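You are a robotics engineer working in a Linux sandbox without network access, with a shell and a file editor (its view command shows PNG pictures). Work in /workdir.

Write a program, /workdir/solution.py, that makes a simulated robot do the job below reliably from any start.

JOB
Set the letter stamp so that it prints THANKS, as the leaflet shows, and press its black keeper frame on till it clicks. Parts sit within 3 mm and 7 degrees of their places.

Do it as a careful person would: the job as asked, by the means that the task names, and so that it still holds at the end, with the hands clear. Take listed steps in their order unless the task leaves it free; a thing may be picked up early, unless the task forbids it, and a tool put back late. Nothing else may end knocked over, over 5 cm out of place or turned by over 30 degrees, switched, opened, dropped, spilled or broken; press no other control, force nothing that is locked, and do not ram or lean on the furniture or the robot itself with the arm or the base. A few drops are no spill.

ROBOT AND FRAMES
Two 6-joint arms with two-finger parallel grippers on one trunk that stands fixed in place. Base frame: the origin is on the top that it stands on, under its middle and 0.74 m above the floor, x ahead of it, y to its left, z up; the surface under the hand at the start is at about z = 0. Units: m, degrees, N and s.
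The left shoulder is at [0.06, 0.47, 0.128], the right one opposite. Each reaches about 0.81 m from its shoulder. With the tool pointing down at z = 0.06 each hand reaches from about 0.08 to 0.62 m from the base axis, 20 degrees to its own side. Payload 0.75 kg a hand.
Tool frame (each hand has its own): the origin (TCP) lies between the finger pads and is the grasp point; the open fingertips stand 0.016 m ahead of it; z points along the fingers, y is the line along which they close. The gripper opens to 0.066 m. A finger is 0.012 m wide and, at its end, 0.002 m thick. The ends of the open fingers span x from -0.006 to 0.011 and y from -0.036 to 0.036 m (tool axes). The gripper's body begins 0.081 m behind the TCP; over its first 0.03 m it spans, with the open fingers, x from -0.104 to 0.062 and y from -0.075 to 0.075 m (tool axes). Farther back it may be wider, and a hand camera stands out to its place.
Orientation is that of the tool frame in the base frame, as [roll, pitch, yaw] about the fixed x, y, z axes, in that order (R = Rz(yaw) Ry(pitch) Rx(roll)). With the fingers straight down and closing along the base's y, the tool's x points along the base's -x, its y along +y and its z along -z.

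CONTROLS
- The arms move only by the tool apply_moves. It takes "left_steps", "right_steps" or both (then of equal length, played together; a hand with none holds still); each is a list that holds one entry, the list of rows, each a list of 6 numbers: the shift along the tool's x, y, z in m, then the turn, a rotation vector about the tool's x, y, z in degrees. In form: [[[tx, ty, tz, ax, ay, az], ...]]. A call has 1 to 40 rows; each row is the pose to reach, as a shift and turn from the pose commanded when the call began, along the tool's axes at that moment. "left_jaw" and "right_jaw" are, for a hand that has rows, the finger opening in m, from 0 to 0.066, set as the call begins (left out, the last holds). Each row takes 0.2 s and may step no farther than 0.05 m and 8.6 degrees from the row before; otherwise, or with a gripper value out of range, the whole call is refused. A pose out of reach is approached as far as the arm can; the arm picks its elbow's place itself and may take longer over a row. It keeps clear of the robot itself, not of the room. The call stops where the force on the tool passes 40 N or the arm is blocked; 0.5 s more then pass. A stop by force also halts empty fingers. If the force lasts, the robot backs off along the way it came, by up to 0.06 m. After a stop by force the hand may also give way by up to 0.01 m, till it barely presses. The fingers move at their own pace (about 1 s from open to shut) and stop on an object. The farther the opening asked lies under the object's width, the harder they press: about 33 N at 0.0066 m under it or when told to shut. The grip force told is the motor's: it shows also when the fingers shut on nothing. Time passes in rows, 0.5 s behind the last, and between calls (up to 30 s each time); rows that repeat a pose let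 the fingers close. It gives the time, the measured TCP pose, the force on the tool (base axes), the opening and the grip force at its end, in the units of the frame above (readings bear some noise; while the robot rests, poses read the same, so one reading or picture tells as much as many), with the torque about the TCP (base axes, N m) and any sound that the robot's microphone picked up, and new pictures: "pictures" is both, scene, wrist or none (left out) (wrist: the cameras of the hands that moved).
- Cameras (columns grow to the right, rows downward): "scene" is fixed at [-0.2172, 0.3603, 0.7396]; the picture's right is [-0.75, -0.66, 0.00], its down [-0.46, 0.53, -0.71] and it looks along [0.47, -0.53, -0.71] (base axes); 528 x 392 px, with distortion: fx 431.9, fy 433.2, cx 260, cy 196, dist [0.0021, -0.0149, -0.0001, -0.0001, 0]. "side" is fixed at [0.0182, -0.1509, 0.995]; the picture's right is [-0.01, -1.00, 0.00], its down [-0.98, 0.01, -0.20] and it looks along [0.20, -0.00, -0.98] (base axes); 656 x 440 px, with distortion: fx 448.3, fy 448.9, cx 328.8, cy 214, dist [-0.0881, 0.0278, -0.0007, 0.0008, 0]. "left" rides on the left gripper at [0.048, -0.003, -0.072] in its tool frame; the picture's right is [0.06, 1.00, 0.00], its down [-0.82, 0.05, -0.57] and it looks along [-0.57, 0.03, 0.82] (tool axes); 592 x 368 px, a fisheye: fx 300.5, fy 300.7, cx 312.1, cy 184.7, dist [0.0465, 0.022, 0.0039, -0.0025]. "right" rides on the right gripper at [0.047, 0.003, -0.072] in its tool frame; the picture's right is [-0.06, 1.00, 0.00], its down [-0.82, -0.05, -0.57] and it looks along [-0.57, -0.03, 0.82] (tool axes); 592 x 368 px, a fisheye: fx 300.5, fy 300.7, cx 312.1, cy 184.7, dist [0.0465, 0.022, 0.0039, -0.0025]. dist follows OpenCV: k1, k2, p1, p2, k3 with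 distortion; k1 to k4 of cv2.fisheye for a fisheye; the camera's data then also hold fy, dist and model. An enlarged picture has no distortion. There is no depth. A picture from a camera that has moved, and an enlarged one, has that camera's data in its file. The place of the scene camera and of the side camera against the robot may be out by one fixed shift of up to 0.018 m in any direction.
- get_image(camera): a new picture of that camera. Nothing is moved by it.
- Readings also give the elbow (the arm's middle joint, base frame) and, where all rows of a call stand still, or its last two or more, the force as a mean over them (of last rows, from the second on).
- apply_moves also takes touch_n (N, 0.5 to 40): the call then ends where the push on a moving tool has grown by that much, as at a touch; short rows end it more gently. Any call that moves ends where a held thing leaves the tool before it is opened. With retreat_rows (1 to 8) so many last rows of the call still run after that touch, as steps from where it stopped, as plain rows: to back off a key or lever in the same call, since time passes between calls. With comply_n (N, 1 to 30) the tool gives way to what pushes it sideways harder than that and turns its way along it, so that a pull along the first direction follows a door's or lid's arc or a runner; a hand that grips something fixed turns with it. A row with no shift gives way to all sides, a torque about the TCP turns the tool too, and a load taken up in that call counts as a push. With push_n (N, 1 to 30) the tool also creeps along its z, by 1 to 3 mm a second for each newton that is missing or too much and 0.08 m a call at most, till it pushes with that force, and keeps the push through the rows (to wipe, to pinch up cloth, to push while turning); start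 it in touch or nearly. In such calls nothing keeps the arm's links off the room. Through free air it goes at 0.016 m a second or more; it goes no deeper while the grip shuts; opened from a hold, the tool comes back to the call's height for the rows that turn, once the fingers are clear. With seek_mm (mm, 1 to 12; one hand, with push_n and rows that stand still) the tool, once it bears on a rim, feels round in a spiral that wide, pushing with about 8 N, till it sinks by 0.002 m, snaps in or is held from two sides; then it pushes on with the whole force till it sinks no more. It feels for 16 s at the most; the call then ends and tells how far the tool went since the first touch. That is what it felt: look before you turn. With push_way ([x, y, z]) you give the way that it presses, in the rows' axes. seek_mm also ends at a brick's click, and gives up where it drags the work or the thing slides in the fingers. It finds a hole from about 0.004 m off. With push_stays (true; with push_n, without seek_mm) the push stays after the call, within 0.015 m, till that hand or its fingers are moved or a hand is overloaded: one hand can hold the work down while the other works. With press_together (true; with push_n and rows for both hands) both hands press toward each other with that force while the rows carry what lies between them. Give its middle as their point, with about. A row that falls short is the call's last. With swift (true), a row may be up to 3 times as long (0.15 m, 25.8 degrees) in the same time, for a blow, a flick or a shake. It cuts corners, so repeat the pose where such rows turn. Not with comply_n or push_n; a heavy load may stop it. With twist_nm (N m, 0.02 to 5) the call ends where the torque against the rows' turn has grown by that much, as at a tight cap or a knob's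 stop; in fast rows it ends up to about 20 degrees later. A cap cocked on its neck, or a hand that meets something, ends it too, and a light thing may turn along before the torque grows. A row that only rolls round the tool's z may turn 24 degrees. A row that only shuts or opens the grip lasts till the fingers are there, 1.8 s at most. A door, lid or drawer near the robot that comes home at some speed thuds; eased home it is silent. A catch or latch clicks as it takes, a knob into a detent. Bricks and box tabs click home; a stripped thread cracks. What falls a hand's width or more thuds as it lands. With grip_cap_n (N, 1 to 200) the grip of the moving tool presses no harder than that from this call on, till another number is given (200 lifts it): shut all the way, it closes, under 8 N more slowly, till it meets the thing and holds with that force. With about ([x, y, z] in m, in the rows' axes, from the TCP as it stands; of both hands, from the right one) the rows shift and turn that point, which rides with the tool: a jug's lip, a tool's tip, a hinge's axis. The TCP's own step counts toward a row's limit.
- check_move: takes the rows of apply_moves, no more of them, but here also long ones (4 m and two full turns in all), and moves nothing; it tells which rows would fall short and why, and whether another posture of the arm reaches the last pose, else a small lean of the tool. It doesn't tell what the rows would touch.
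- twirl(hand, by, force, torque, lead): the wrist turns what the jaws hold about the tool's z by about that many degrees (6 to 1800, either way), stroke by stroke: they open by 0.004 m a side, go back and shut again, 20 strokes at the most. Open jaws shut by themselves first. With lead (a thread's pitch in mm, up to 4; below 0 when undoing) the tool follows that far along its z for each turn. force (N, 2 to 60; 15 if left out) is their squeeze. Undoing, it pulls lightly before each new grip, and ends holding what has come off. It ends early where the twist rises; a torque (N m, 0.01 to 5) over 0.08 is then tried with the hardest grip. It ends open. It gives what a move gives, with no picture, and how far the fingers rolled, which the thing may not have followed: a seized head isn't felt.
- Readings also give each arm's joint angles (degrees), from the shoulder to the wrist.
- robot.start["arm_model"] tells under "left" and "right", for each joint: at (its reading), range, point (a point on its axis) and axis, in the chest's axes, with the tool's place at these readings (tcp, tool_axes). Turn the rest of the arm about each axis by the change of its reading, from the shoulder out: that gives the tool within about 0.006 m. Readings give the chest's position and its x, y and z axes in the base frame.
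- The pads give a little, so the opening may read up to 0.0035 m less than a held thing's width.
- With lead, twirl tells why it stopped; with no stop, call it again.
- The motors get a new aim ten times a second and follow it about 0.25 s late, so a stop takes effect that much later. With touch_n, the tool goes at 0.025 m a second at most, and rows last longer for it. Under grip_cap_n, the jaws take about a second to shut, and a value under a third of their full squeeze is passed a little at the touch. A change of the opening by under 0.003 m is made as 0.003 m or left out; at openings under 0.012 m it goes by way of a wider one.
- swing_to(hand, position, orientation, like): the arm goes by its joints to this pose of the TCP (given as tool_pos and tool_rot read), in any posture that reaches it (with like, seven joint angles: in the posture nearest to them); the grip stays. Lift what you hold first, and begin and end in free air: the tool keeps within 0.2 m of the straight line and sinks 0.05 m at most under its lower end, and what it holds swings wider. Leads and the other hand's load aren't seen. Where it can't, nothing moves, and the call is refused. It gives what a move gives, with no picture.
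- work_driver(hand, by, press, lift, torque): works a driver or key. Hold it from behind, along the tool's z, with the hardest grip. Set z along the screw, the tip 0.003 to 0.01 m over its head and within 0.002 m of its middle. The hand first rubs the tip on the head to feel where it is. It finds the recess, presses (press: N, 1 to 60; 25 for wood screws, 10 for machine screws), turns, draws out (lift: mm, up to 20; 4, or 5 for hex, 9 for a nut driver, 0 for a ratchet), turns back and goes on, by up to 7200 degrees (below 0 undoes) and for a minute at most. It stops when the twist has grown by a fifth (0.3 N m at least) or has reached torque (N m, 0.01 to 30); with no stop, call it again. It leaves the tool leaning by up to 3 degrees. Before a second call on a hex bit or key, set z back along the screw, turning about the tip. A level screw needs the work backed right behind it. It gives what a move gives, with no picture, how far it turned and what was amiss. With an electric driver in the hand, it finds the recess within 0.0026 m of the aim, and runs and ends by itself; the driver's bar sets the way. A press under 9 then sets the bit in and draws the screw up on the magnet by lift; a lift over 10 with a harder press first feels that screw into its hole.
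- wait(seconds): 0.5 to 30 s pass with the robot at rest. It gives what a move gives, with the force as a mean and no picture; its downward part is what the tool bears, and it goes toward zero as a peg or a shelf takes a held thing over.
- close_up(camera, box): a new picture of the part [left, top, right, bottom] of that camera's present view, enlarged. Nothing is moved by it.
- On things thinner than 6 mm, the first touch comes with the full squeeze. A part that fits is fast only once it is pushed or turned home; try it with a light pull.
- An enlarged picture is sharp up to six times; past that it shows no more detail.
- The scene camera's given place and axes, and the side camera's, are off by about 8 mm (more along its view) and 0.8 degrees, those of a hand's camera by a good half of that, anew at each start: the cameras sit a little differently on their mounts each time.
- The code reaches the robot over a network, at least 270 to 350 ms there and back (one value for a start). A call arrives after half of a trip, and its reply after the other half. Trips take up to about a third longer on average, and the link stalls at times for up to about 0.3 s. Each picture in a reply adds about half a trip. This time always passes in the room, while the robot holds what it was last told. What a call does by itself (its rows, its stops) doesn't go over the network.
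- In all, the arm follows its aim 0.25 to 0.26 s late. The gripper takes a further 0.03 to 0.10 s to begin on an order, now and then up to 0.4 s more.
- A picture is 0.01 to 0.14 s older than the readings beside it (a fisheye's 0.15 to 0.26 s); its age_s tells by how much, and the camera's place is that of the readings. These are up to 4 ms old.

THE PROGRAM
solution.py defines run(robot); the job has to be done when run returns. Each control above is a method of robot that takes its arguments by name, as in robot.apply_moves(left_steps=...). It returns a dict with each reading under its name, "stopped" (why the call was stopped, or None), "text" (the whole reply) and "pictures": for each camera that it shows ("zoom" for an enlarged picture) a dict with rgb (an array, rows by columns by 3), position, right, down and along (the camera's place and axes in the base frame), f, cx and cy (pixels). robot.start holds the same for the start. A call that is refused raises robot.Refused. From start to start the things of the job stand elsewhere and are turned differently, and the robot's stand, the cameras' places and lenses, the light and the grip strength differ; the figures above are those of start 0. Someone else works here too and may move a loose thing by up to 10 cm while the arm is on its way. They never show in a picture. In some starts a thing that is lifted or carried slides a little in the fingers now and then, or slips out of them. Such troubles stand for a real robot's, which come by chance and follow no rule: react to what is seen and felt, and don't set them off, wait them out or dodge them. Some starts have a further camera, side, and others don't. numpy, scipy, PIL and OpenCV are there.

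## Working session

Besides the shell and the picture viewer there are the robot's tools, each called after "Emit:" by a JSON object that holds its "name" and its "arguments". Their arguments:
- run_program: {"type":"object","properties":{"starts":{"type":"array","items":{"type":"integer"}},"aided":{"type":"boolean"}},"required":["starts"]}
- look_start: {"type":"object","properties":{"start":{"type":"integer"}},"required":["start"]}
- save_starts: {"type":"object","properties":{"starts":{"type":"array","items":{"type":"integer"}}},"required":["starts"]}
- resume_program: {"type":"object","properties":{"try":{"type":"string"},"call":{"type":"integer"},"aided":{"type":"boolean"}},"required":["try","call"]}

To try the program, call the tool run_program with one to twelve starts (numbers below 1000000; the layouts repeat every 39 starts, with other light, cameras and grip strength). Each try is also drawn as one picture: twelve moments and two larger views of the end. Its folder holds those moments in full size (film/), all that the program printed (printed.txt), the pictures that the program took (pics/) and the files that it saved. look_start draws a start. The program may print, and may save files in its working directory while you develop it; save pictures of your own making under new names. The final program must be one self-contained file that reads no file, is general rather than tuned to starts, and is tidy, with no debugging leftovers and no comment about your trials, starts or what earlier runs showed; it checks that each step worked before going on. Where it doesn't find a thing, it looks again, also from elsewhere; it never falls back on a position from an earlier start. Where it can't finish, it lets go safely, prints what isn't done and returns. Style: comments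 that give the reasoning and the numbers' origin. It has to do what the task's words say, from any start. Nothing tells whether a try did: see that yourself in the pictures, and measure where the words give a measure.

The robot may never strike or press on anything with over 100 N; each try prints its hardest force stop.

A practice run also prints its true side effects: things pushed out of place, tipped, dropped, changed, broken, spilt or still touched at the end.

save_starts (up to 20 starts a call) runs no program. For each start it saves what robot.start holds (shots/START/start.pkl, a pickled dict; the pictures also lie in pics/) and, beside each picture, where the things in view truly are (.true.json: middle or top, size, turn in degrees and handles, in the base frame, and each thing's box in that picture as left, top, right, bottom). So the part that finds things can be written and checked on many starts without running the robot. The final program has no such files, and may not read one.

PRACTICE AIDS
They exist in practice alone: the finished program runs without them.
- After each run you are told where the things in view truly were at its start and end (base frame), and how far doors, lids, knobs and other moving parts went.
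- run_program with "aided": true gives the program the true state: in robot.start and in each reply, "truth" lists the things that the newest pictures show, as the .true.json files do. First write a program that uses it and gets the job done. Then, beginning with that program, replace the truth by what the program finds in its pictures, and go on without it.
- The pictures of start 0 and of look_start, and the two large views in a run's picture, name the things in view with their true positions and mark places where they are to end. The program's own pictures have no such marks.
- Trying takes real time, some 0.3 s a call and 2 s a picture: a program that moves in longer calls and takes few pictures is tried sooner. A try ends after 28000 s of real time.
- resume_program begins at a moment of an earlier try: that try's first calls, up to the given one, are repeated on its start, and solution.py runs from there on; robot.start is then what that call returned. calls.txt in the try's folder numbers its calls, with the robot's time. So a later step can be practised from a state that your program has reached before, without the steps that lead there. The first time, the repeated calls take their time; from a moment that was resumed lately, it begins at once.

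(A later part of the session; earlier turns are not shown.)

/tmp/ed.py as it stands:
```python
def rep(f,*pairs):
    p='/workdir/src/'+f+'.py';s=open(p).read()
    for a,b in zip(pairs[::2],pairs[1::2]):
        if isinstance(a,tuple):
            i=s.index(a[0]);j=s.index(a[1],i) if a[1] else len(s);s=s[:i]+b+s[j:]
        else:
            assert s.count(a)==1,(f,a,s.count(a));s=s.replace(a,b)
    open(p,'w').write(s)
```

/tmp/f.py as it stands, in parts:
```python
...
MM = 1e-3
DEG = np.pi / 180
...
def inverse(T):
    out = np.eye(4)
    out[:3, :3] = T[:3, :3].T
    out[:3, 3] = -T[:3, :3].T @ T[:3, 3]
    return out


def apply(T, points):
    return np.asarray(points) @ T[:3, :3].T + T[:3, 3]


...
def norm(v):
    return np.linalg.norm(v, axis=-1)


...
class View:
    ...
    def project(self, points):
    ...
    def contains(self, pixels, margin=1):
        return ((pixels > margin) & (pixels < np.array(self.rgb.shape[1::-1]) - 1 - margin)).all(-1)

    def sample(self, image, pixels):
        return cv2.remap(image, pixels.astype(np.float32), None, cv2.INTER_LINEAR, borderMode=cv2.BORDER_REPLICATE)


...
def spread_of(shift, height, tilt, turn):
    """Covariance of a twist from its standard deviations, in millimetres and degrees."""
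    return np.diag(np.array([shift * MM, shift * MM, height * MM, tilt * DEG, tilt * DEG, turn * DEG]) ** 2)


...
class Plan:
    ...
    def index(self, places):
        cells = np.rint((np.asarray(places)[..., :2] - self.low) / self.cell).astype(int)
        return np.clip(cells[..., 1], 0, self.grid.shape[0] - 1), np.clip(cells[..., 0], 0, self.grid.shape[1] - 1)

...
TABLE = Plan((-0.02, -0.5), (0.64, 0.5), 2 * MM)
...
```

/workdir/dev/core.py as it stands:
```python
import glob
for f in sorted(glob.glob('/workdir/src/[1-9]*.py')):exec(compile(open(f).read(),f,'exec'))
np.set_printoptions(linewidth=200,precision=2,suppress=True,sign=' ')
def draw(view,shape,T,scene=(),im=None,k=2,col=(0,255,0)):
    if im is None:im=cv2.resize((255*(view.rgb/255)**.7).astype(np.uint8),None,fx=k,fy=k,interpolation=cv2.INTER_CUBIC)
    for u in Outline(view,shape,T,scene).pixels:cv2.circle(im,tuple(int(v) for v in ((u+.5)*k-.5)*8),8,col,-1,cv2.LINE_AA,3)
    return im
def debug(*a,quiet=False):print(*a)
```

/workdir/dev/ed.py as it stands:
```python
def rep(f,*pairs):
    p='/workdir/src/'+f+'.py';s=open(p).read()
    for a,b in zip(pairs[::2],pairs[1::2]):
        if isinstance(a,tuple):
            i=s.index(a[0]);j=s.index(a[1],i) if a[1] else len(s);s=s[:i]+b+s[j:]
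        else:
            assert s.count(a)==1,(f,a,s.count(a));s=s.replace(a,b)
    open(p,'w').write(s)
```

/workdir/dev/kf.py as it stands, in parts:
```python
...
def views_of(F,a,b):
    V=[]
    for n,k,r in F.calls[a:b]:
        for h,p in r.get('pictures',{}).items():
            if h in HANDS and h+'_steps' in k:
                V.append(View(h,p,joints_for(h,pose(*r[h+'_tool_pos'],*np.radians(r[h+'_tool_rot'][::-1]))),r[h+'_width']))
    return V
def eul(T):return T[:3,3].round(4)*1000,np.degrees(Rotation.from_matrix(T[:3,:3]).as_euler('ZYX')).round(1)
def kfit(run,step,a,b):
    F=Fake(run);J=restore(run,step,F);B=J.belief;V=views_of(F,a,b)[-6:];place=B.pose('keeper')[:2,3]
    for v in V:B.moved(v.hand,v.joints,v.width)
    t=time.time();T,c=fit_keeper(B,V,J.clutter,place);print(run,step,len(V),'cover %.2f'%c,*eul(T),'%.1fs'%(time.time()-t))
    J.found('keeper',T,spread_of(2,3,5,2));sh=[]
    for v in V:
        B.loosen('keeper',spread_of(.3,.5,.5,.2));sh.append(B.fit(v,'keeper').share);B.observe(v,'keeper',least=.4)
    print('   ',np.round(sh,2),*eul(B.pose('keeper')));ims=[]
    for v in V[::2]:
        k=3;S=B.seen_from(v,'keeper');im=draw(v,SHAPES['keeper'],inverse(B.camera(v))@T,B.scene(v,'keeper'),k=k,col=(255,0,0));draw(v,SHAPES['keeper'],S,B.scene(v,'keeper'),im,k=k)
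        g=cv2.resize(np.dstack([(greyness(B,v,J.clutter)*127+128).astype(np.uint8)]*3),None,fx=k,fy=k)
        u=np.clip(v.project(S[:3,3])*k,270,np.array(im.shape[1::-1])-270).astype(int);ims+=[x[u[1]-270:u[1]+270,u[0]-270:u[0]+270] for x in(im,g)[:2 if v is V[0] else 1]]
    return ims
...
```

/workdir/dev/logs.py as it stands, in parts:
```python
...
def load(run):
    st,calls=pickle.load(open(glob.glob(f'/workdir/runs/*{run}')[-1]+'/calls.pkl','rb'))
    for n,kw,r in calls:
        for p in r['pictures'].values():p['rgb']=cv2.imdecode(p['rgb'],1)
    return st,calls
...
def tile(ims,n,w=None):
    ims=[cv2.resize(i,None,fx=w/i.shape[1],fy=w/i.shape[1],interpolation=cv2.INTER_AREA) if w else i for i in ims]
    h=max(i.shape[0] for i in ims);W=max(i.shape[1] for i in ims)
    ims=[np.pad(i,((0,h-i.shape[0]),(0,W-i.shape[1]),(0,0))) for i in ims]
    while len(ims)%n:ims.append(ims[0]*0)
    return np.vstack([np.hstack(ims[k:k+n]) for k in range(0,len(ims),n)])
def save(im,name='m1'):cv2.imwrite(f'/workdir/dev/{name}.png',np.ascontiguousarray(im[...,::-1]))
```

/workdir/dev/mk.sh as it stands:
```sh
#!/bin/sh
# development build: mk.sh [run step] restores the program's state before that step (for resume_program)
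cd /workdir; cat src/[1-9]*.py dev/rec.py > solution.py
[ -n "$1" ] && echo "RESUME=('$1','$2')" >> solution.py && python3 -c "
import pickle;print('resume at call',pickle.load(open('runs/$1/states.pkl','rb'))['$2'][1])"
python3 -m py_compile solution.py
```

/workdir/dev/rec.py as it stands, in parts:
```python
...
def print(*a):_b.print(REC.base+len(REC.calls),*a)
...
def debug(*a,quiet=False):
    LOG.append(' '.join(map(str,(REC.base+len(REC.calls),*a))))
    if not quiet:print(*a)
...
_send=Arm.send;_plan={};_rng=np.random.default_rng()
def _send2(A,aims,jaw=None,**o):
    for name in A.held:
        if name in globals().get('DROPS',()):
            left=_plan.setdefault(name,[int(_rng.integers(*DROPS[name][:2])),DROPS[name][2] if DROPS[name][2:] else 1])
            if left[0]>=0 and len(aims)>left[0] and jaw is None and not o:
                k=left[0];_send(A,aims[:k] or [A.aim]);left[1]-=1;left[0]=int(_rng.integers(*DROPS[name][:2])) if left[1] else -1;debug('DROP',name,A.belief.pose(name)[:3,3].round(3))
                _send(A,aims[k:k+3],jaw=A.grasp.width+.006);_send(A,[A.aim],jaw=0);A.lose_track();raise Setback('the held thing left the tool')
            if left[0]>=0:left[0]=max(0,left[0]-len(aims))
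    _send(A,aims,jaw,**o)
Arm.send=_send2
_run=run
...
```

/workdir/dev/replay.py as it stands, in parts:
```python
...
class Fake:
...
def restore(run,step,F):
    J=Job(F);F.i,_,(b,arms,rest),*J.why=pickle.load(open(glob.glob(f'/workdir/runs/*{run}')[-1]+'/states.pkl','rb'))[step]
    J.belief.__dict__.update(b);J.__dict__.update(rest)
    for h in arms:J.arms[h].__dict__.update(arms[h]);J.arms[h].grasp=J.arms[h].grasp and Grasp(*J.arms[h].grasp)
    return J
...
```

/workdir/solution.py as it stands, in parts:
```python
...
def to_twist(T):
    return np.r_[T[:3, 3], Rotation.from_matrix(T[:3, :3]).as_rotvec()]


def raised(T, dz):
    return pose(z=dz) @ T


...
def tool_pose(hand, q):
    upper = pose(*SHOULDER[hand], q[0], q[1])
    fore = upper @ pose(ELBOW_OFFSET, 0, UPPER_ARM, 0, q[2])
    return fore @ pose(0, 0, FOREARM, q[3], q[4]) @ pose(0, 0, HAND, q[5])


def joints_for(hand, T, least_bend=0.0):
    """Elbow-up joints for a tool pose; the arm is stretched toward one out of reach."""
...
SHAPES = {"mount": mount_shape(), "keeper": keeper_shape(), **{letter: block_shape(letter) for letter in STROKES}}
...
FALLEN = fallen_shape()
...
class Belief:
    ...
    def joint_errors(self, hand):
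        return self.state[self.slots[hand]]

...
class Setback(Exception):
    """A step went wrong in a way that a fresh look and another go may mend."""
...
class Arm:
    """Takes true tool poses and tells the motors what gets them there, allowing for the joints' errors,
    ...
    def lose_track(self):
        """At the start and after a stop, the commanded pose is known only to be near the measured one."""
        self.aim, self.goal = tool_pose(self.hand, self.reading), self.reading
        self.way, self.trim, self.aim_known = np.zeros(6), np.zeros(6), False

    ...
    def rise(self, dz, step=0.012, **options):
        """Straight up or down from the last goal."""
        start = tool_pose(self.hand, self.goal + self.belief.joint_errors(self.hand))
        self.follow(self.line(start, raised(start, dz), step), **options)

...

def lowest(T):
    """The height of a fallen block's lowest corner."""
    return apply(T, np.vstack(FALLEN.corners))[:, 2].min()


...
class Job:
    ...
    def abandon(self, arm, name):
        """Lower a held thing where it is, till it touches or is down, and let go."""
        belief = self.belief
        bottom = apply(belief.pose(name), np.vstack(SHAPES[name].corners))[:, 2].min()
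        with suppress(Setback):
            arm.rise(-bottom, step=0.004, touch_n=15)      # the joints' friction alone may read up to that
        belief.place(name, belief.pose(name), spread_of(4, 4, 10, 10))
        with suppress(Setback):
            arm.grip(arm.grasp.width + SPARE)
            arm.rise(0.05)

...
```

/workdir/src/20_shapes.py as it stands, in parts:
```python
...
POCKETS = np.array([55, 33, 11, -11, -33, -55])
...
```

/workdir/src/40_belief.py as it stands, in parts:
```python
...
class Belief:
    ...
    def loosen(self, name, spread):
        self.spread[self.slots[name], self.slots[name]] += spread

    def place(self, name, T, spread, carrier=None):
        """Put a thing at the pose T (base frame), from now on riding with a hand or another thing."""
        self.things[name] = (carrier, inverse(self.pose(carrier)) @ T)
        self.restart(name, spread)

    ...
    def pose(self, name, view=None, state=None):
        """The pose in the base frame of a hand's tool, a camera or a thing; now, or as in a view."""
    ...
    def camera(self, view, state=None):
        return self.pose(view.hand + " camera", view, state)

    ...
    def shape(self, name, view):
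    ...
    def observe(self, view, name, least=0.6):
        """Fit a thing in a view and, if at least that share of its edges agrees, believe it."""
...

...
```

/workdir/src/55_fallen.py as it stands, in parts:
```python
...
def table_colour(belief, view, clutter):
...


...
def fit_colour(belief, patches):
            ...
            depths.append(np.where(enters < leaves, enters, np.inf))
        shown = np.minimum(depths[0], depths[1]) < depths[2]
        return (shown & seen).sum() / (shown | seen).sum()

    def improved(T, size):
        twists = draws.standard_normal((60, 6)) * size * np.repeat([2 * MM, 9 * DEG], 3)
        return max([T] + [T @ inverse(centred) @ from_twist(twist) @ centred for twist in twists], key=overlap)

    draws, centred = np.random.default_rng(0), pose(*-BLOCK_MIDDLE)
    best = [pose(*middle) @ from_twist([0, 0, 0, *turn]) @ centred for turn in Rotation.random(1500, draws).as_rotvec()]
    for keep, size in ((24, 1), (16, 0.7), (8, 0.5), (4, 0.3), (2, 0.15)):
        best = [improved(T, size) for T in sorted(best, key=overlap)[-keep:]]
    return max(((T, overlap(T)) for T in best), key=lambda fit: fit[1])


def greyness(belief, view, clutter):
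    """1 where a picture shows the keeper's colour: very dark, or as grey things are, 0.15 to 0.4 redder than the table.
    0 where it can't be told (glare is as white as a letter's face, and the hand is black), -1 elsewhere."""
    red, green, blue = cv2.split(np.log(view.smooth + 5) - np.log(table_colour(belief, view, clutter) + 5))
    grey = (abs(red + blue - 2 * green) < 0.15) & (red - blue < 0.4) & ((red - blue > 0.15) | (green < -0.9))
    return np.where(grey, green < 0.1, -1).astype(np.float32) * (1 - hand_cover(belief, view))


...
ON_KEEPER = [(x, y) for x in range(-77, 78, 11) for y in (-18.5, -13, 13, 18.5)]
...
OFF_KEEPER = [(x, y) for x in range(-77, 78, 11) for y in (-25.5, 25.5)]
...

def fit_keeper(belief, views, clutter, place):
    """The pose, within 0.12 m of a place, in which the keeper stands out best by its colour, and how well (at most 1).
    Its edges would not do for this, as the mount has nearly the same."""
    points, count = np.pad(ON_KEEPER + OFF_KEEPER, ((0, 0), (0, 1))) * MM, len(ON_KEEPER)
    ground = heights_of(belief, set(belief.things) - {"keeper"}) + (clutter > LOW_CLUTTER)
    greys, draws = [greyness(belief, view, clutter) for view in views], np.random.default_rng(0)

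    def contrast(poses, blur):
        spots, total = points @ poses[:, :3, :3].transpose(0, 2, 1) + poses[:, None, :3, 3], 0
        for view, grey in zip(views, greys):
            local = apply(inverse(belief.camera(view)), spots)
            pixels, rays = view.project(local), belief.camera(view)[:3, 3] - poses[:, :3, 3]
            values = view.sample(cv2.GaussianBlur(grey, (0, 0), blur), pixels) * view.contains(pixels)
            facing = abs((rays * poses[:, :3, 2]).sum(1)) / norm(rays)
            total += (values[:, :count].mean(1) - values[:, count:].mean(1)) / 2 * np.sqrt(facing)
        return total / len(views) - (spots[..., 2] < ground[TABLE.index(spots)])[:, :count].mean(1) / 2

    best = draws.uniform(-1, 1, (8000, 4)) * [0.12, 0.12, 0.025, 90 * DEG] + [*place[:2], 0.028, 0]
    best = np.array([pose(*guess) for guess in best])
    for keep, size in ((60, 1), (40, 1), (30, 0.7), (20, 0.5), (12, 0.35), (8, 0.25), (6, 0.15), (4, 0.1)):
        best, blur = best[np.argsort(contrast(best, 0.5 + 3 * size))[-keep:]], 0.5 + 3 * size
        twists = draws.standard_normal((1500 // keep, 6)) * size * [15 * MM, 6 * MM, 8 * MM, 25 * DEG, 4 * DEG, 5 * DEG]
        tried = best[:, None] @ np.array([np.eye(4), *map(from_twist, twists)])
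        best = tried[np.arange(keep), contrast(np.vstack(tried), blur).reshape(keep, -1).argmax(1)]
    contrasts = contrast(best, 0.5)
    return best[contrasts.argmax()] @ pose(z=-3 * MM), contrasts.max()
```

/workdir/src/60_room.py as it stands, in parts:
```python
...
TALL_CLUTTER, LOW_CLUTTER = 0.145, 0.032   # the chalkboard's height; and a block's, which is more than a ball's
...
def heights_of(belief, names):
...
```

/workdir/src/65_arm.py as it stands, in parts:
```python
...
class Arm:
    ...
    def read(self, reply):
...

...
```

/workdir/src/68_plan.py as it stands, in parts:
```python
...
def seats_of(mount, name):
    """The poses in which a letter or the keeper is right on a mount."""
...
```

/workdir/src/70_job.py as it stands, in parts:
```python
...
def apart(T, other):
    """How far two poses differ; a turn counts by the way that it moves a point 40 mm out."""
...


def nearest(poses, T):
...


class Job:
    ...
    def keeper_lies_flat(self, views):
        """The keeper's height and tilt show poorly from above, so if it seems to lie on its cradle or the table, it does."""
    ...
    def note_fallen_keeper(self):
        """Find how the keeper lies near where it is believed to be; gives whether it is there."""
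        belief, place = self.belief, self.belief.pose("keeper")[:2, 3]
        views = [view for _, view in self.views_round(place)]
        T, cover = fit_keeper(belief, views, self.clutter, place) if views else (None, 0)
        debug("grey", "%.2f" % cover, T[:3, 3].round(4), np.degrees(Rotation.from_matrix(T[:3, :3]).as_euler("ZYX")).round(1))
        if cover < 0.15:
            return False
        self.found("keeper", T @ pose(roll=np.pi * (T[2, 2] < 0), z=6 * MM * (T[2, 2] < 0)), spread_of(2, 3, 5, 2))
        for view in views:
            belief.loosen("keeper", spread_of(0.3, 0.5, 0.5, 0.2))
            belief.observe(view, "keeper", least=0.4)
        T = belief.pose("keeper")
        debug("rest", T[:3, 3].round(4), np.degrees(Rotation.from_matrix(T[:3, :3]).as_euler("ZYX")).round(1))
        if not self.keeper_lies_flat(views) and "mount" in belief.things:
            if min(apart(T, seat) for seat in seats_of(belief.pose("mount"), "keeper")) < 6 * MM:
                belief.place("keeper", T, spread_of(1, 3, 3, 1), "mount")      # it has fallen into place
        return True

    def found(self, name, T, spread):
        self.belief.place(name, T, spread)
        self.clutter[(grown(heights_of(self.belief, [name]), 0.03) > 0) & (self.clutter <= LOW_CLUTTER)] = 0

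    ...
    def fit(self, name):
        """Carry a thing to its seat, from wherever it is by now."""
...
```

View /workdir/dev/m1.png

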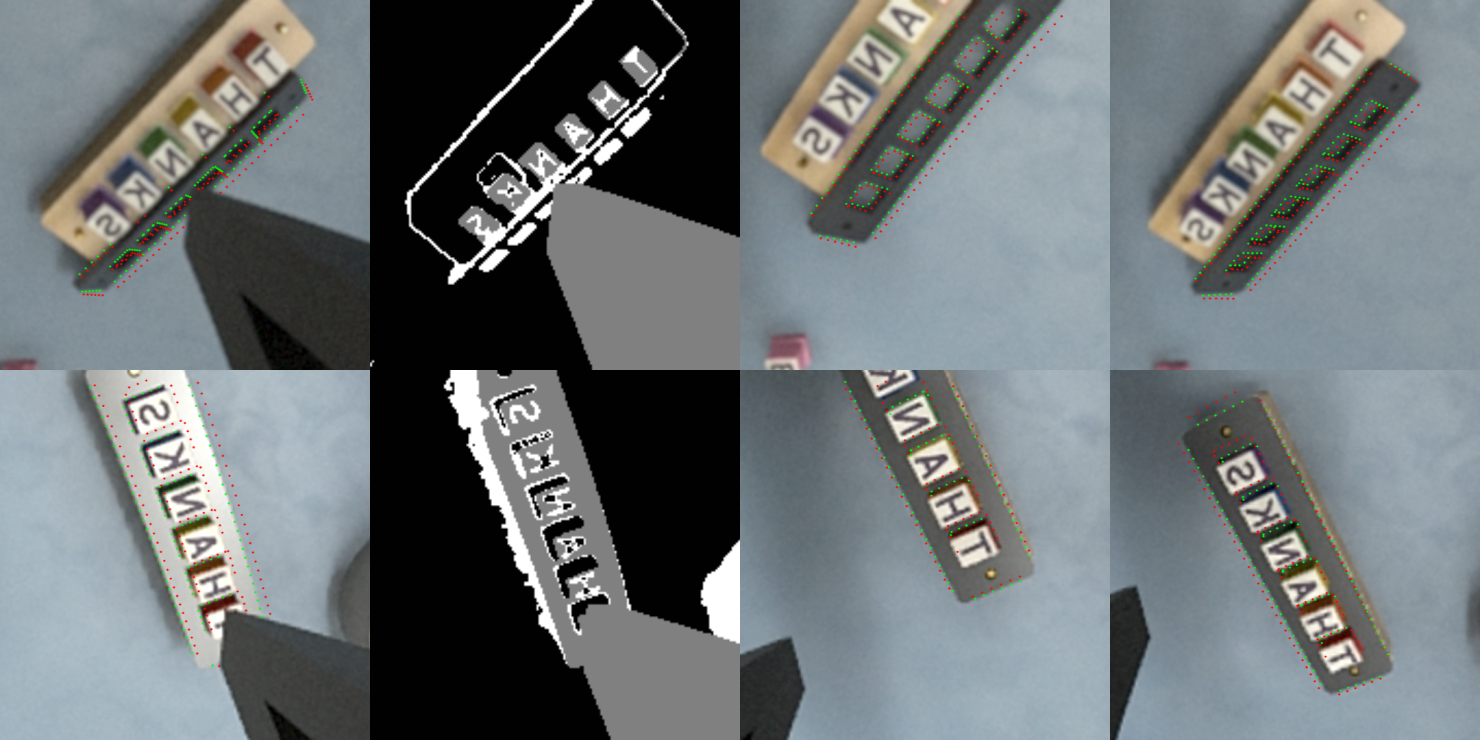

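```bash
cd /workdir/dev; python3 - <<'EOF'
from ed import rep
rep('55_fallen',
('    """1 where a picture shows the keeper','    return np.where(grey'),
'''    """1 where a picture shows the keeper's colour: darker or redder than the table's shadows get, but less red than
    maple. 0 where it can't be told (glare is as white as a letter's face, and the hand is black), -1 elsewhere."""
    red, green, blue = cv2.split(np.log(view.smooth + 5) - np.log(table_colour(belief, view, clutter) + 5))
    grey = (red - blue - 0.15 * green > 0.18) & (red - blue < 0.4) & (abs(red + blue - 2 * green) < 0.15)
''',
'''    ground = heights_of(belief, set(belief.things) - {"keeper"}) + (clutter > LOW_CLUTTER)
''','''    ground = cv2.erode(heights_of(belief, set(belief.things) - {"keeper"}), np.ones((5, 5))) + (clutter > LOW_CLUTTER)
''',
'''    contrasts = contrast(best, 0.5)
    return best[contrasts.argmax()] @ pose(z=-3 * MM), contrasts.max()
''','''    T = best[contrast(best, 0.5).argmax()]
    return T @ pose(roll=np.pi * (T[2, 2] < 0)) @ pose(z=-3 * MM), contrast(T[None], 0.5)[0]
''')
rep('70_job',
('        T, cover = fit_keeper(','    def found('),
'''        T, contrast = fit_keeper(belief, views, self.clutter, place) if views else (None, 0)
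        debug("grey", "%.2f" % contrast, T[:3, 3].round(4), np.degrees(Rotation.from_matrix(T[:3, :3]).as_euler("ZYX")).round(1))
        if contrast < 0.22:
            return False
        for _ in range(2):
            self.found("keeper", T, spread_of(2, 3, 5, 2))
            for view in views:
                belief.observe(view, "keeper", least=0.4)
            T = belief.pose("keeper")
        debug("rest", T[:3, 3].round(4), np.degrees(Rotation.from_matrix(T[:3, :3]).as_euler("ZYX")).round(1))
        if not self.keeper_lies_flat(views) and self.to_do[0] == "keeper":
            seat = nearest(seats_of(belief.pose("mount"), "keeper"), T)
            if apart(T, seat) < 8 * MM:      # it has fallen into place; caught on a letter, it is 11 mm off or more
                belief.place("keeper", seat, spread_of(0.2, 0.2, 0.2, 0.2), "mount")
                self.to_do.pop(0)
        return True

''')
s=open('kf.py').read()
s=s.replace('''    J.found('keeper',T,spread_of(2,3,5,2));sh=[]
    for v in V:
        B.loosen('keeper',spread_of(.3,.5,.5,.2));sh.append(B.fit(v,'keeper').share);B.observe(v,'keeper',least=.4)
    print('   ',np.round(sh,2),*eul(B.pose('keeper')));ims=[]
''','''    T2=T;ims=[]
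    for _ in range(2):
        J.found('keeper',T2,spread_of(2,3,5,2));sh=[]
        for v in V:sh.append(B.fit(v,'keeper').share);B.observe(v,'keeper',least=.4)
        T2=B.pose('keeper');print('   ',np.round(sh,2),*eul(T2))
''')
open('kf.py','w').write(s)
EOF
python3 kf.py 034_start184 r268 268 285 034_start162 r250 250 267
cd ..; for r in 044_start41167 044_start45499 042_start4111 042_start12999 033_start190 033_start191 033_start192 033_start193 032_start180 032_start181; do python3 -c "
import pickle;S=pickle.load(open('runs/$r/states.pkl','rb'));print('$r',S['keeper'][1],S['click'][1])"; done; sed -n '/^2[0-9][0-9]/p' runs/044_start41167/calls.txt | cut -c1-110 | tail -50 | head -30
```

```text
034_start184 r268 6 cover 0.36 [221.9  -8.4  28.6] [47.6 -0.9 13.5] 2.9s
    [ 0.56  0.57  0.64  0.4   0.27  0.21] [221.9 -14.9  26.4] [47.9 -0.8 11.6]
    [ 0.61  0.48  0.63  0.35  0.24  0.35] [222.9 -15.2  29.6] [47.8 -1.2 -6. ]
034_start162 r250 6 cover 0.50 [159.  -56.2  30.7] [-68.2   4.1   6.1] 3.2s
    [ 0.97  0.94  0.83  0.76  0.87  0.9 ] [157.2 -52.4  26.7] [-70.3   0.6  -1.4]
    [ 0.99  0.98  0.84  0.75  0.86  0.9 ] [157.2 -52.2  26.6] [-70.3   0.7  -1.5]
044_start41167 152 178
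044_start45499 167 216
042_start4111 178 205
042_start12999 267 318
033_start190 152 176
033_start191 188 233
033_start192 190 219
033_start193 164 187
032_start180 190 241
032_start181 171 196
```

```bash
cd /workdir/dev; cat > kv.py <<'EOF'
from kf import *
import inspect
src=open('/workdir/src/55_fallen.py').read();src=src[src.index('def fit_keeper'):]
src=src.replace('    best = draws.uniform','    globals()["C"]=contrast\n    best = draws.uniform').replace('default_rng(0)','default_rng(SEED)')
exec(src)
F=Fake('034_start184');J=restore('034_start184','r268',F);B=J.belief;V=views_of(F,268,285)[-6:]
for SEED in range(5):
    T,c=fit_keeper(B,V,J.clutter,B.pose('keeper')[:2,3]);print('%.2f'%c,*eul(T))
T=pose(.2121,.0029,.0129,49.4*DEG,0,-43.7*DEG)@pose(z=.003)
for b in (.5,1.5,3.5):print(b,C(T[None],b),C((pose(.2219,-.0084,.0286,47.6*DEG,-.9*DEG,13.5*DEG)@pose(z=.003))[None],b))
ims=[]
for v in V:
    k=3;S=inverse(B.camera(v))@T
    g=cv2.resize(np.dstack([(greyness(B,v,J.clutter)*127+128).astype(np.uint8)]*3),None,fx=k,fy=k)
    for P,col in((ON_KEEPER,(255,0,0)),(OFF_KEEPER,(0,200,0))):
        for u in v.project(apply(S,np.pad(P,((0,0),(0,1)))*MM)):cv2.circle(g,tuple(int(x) for x in (u+.5)*k),2,col,-1)
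    u=np.clip(v.project(S[:3,3])*k,270,np.array(g.shape[1::-1])-270).astype(int);ims+=[g[u[1]-270:u[1]+270,u[0]-270:u[0]+270]]
save(tile(ims,3,420))
EOF
python3 kv.py
```

```text
0.36 [221.9  -8.4  28.6] [47.6 -0.9 13.5]
0.36 [222.2  -8.6  28.4] [47.  -0.6  7.8]
0.36 [222.4  -8.7  27.9] [46.9 -0.4  5.6]
0.35 [224.7 -11.5  29.8] [48.8 -1.4 18.5]
0.35 [221.6  -9.4  29.7] [46.9 -2.9  9. ]
0.5 [ 0.09] [ 0.36]
1.5 [ 0.1] [ 0.32]
3.5 [ 0.1] [ 0.25]
```

View /workdir/dev/m1.png

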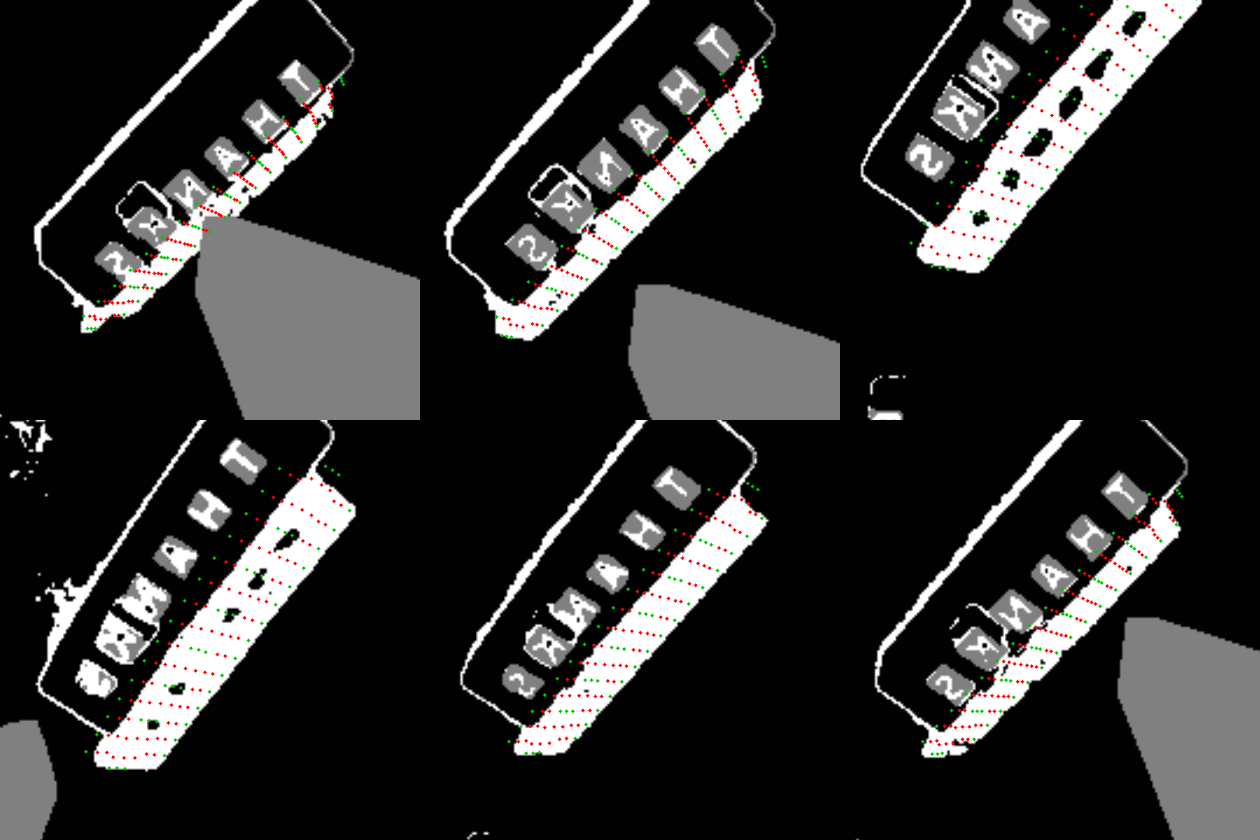

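```bash
cd /workdir/dev; python3 - <<'EOF'
from ed import rep
rep('55_fallen',
("# Points in the keeper's middle plane",None),
'''def keeper_skin():
    """Points all over the keeper, from its middle, and the outward area (a share of its face) that each stands for."""
    lengthwise = np.arange(-77, 78, 11)
    face = [(x, y) for x in lengthwise for y in (-18.4, -13.1, 13.1, 18.4)]
    face += [(x, y) for x in (-79, -69, *(POCKETS[1:] + 11), 69, 79) for y in (-5.2, 5.2)]
    skin = [(x, y, 3 * s, 0, 0, 60 * s) for x, y in face for s in (-1, 1)]
    skin += [(x, 21 * s, 0, 0, 66 * s, 0) for x in lengthwise for s in (-1, 1)]
    return np.array(skin)[:, :3] * MM, np.array(skin)[:, 3:] / (60 * len(face))


def fit_keeper(belief, views, clutter, place):
    """The pose, within 0.12 m of a place, in which the keeper covers most of its colour and least of others, and how
    much more that is, as a share of its face. Its edges would not do for this, as the mount has nearly the same."""
    points, areas = keeper_skin()
    ground = cv2.erode(heights_of(belief, set(belief.things) - {"keeper"}), np.ones((5, 5))) + (clutter > 0.01)
    greys, draws = [greyness(belief, view, clutter) for view in views], np.random.default_rng(0)

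    def cover(poses, blur):
        turns, total = poses[:, :3, :3].transpose(0, 2, 1), 0
        spots, normals = points @ turns + poses[:, None, :3, 3], areas @ turns
        for view, grey in zip(views, greys):
            camera = belief.camera(view)
            pixels, rays = view.project(apply(inverse(camera), spots)), camera[:3, 3] - spots
            facing = np.maximum((normals * rays).sum(-1), 0) / norm(rays) * view.contains(pixels)
            total += (view.sample(cv2.GaussianBlur(grey, (0, 0), blur), pixels) * facing).sum(1)
        return total / len(views) - 2 * (spots[..., 2] < ground[TABLE.index(spots)] - 5 * MM).mean(1)

    best = draws.uniform(-1, 1, (12000, 6)) * [0.12, 0.12, 0.025, 90 * DEG, 5 * DEG, 60 * DEG] + [*place[:2], 0.028, 0, 0, 0]
    best = np.array([pose(*guess) for guess in best])
    for keep, size in ((60, 1), (40, 1), (30, 0.7), (20, 0.5), (12, 0.35), (8, 0.25), (6, 0.15), (4, 0.1)):
        best, blur = best[np.argsort(cover(best, 0.5 + 3 * size))[-keep:]], 0.5 + 3 * size
        twists = draws.standard_normal((1500 // keep, 6)) * size * [15 * MM, 6 * MM, 8 * MM, 25 * DEG, 4 * DEG, 5 * DEG]
        tried = best[:, None] @ np.array([np.eye(4), *map(from_twist, twists)])
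        best = tried[np.arange(keep), cover(np.vstack(tried), blur).reshape(keep, -1).argmax(1)]
    T = best[cover(best, 0.5).argmax()]
    return T @ pose(roll=np.pi * (T[2, 2] < 0)) @ pose(z=-3 * MM), cover(T[None], 0.5)[0]
''')
rep('70_job','T, contrast = fit','T, cover = fit','% contrast,','% cover,','if contrast < 0.22','if cover < 0.2')
EOF
cat > kv.py <<'EOF'
from kf import *
src=open('/workdir/src/55_fallen.py').read();src=src[src.index('def fit_keeper'):]
exec(src.replace('default_rng(0)','default_rng(SEED)'))
for run,step,a,b in (('034_start184','r268',268,285),('034_start162','r250',250,267)):
  F=Fake(run);J=restore(run,step,F);B=J.belief;V=views_of(F,a,b)[-6:]
  for SEED in range(4):
    T,c=fit_keeper(B,V,J.clutter,B.pose('keeper')[:2,3]);print('%.2f'%c,*eul(T))
  T,c=fit_keeper(B,V,J.clutter,B.pose('keeper')[:2,3]+[0,-.24]);print('elsewhere %.2f'%c,*eul(T))
EOF
python3 kv.py; python3 kf.py 034_start184 r268 268 285 034_start162 r250 250 267
```

```text
0.47 [ 211.     7.4   12.5] [ 48.3  -0.  -49.8]
0.47 [ 211.     7.6   12. ] [ 48.3  -0.6 -50.2]
0.47 [ 210.6    7.8   11.5] [ 48.4  -0.1 -49.9]
0.47 [ 210.3    7.4   12. ] [ 48.9   1.  -49.6]
elsewhere 0.00 [ 241.2 -210.3   39.3] [-3.6 -4.7  4.4]
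0.55 [157.1 -49.6  24.6] [-69.2   2.6   1. ]
0.56 [157.5 -49.   24.5] [-69.6   0.3  10.8]
0.56 [157.2 -49.   24.8] [-69.6   0.4   9.8]
0.56 [157.6 -49.3  24.5] [-69.    1.1   7.9]
elsewhere 0.00 [ 230.9 -235.8   54.2] [ 24.4  10.7  34.6]
034_start184 r268 6 cover 0.47 [ 211.     7.4   12.5] [ 48.3  -0.  -49.8] 7.0s
    [ 0.93  0.67  0.99  0.97  0.84  0.81] [ 212.5    3.1   10.5] [ 49.4   0.1 -44.1]
    [ 0.91  0.75  0.96  0.96  0.86  0.8 ] [ 212.6    2.8    9.9] [ 49.4   0.1 -44.1]
034_start162 r250 6 cover 0.55 [157.1 -49.6  24.6] [-69.2   2.6   1. ] 6.4s
    [ 0.95  0.96  0.9   0.81  0.91  0.92] [156.3 -50.8  25.1] [-69.9   0.8  -1.2]
    [ 0.99  0.96  0.85  0.82  0.88  0.9 ] [156.1 -51.2  25.2] [-69.9   0.7  -1.7]
```

```bash
cd /workdir/dev; python3 - <<'EOF'
from ed import rep
rep('70_job','''        for _ in range(2):
            self.found("keeper", T, spread_of(2, 3, 5, 2))
            for view in views:
                belief.observe(view, "keeper", least=0.4)
            T = belief.pose("keeper")
''','''        for _ in range(2):
            self.found("keeper", raised(T, max(0, -lowest(T, SHAPES["keeper"]))), spread_of(2, 2, 5, 2))
            for view in views:
                belief.observe(view, "keeper", least=0.4)
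            T = belief.pose("keeper")
''',
'''        bottom = apply(belief.pose(name), np.vstack(SHAPES[name].corners))[:, 2].min()
        with suppress(Setback):
            arm.rise(-bottom, step''','''        with suppress(Setback):
            arm.rise(-lowest(belief.pose(name), SHAPES[name]), step''')
rep('68_plan','''def lowest(T):
    """The height of a fallen block's lowest corner."""
    return apply(T, np.vstack(FALLEN.corners))[:, 2].min()''','''def lowest(T, shape=FALLEN):
    """The height of a thing's lowest corner."""
    return apply(T, np.vstack(shape.corners))[:, 2].min()''')
s=open('rec.py').read()
s=s.replace('''    _send(A,aims,jaw,**o)
Arm.send''','''    if 'keeper' in A.held and globals().get('NEAR_DROPS') and jaw is None and not o and len(aims)>3:
        left=_plan.setdefault('near',[_rng.uniform(*NEAR_DROPS[:2]),NEAR_DROPS[2]]);B=A.belief
        hold=inverse(A.pose)@B.pose('keeper')
        for k,T in enumerate(aims if left[1] else []):
            K=tool_pose(A.hand,joints_for(A.hand,T)+B.joint_errors(A.hand))@hold
            if norm(K[:3,3]-B.pose('mount')[:3,3]-[0,0,.046])<left[0]:
                _send(A,aims[:k+1]);left[:]=_rng.uniform(*NEAR_DROPS[:2]),left[1]-1
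                debug('DROP',(to_twist(inverse(B.pose('mount'))@B.pose('keeper'))[:3]*1000).round())
                _send(A,[A.aim],jaw=A.grasp.width+.006);_send(A,[A.aim],jaw=0);A.lose_track();raise Setback('the held thing left the tool')
    _send(A,aims,jaw,**o)
Arm.send''')
open('rec.py','w').write(s)
EOF
cd ..; sh dev/mk.sh; echo "NEAR_DROPS=(.02,.065,2)" >> solution.py
```

```text
(no output)
```

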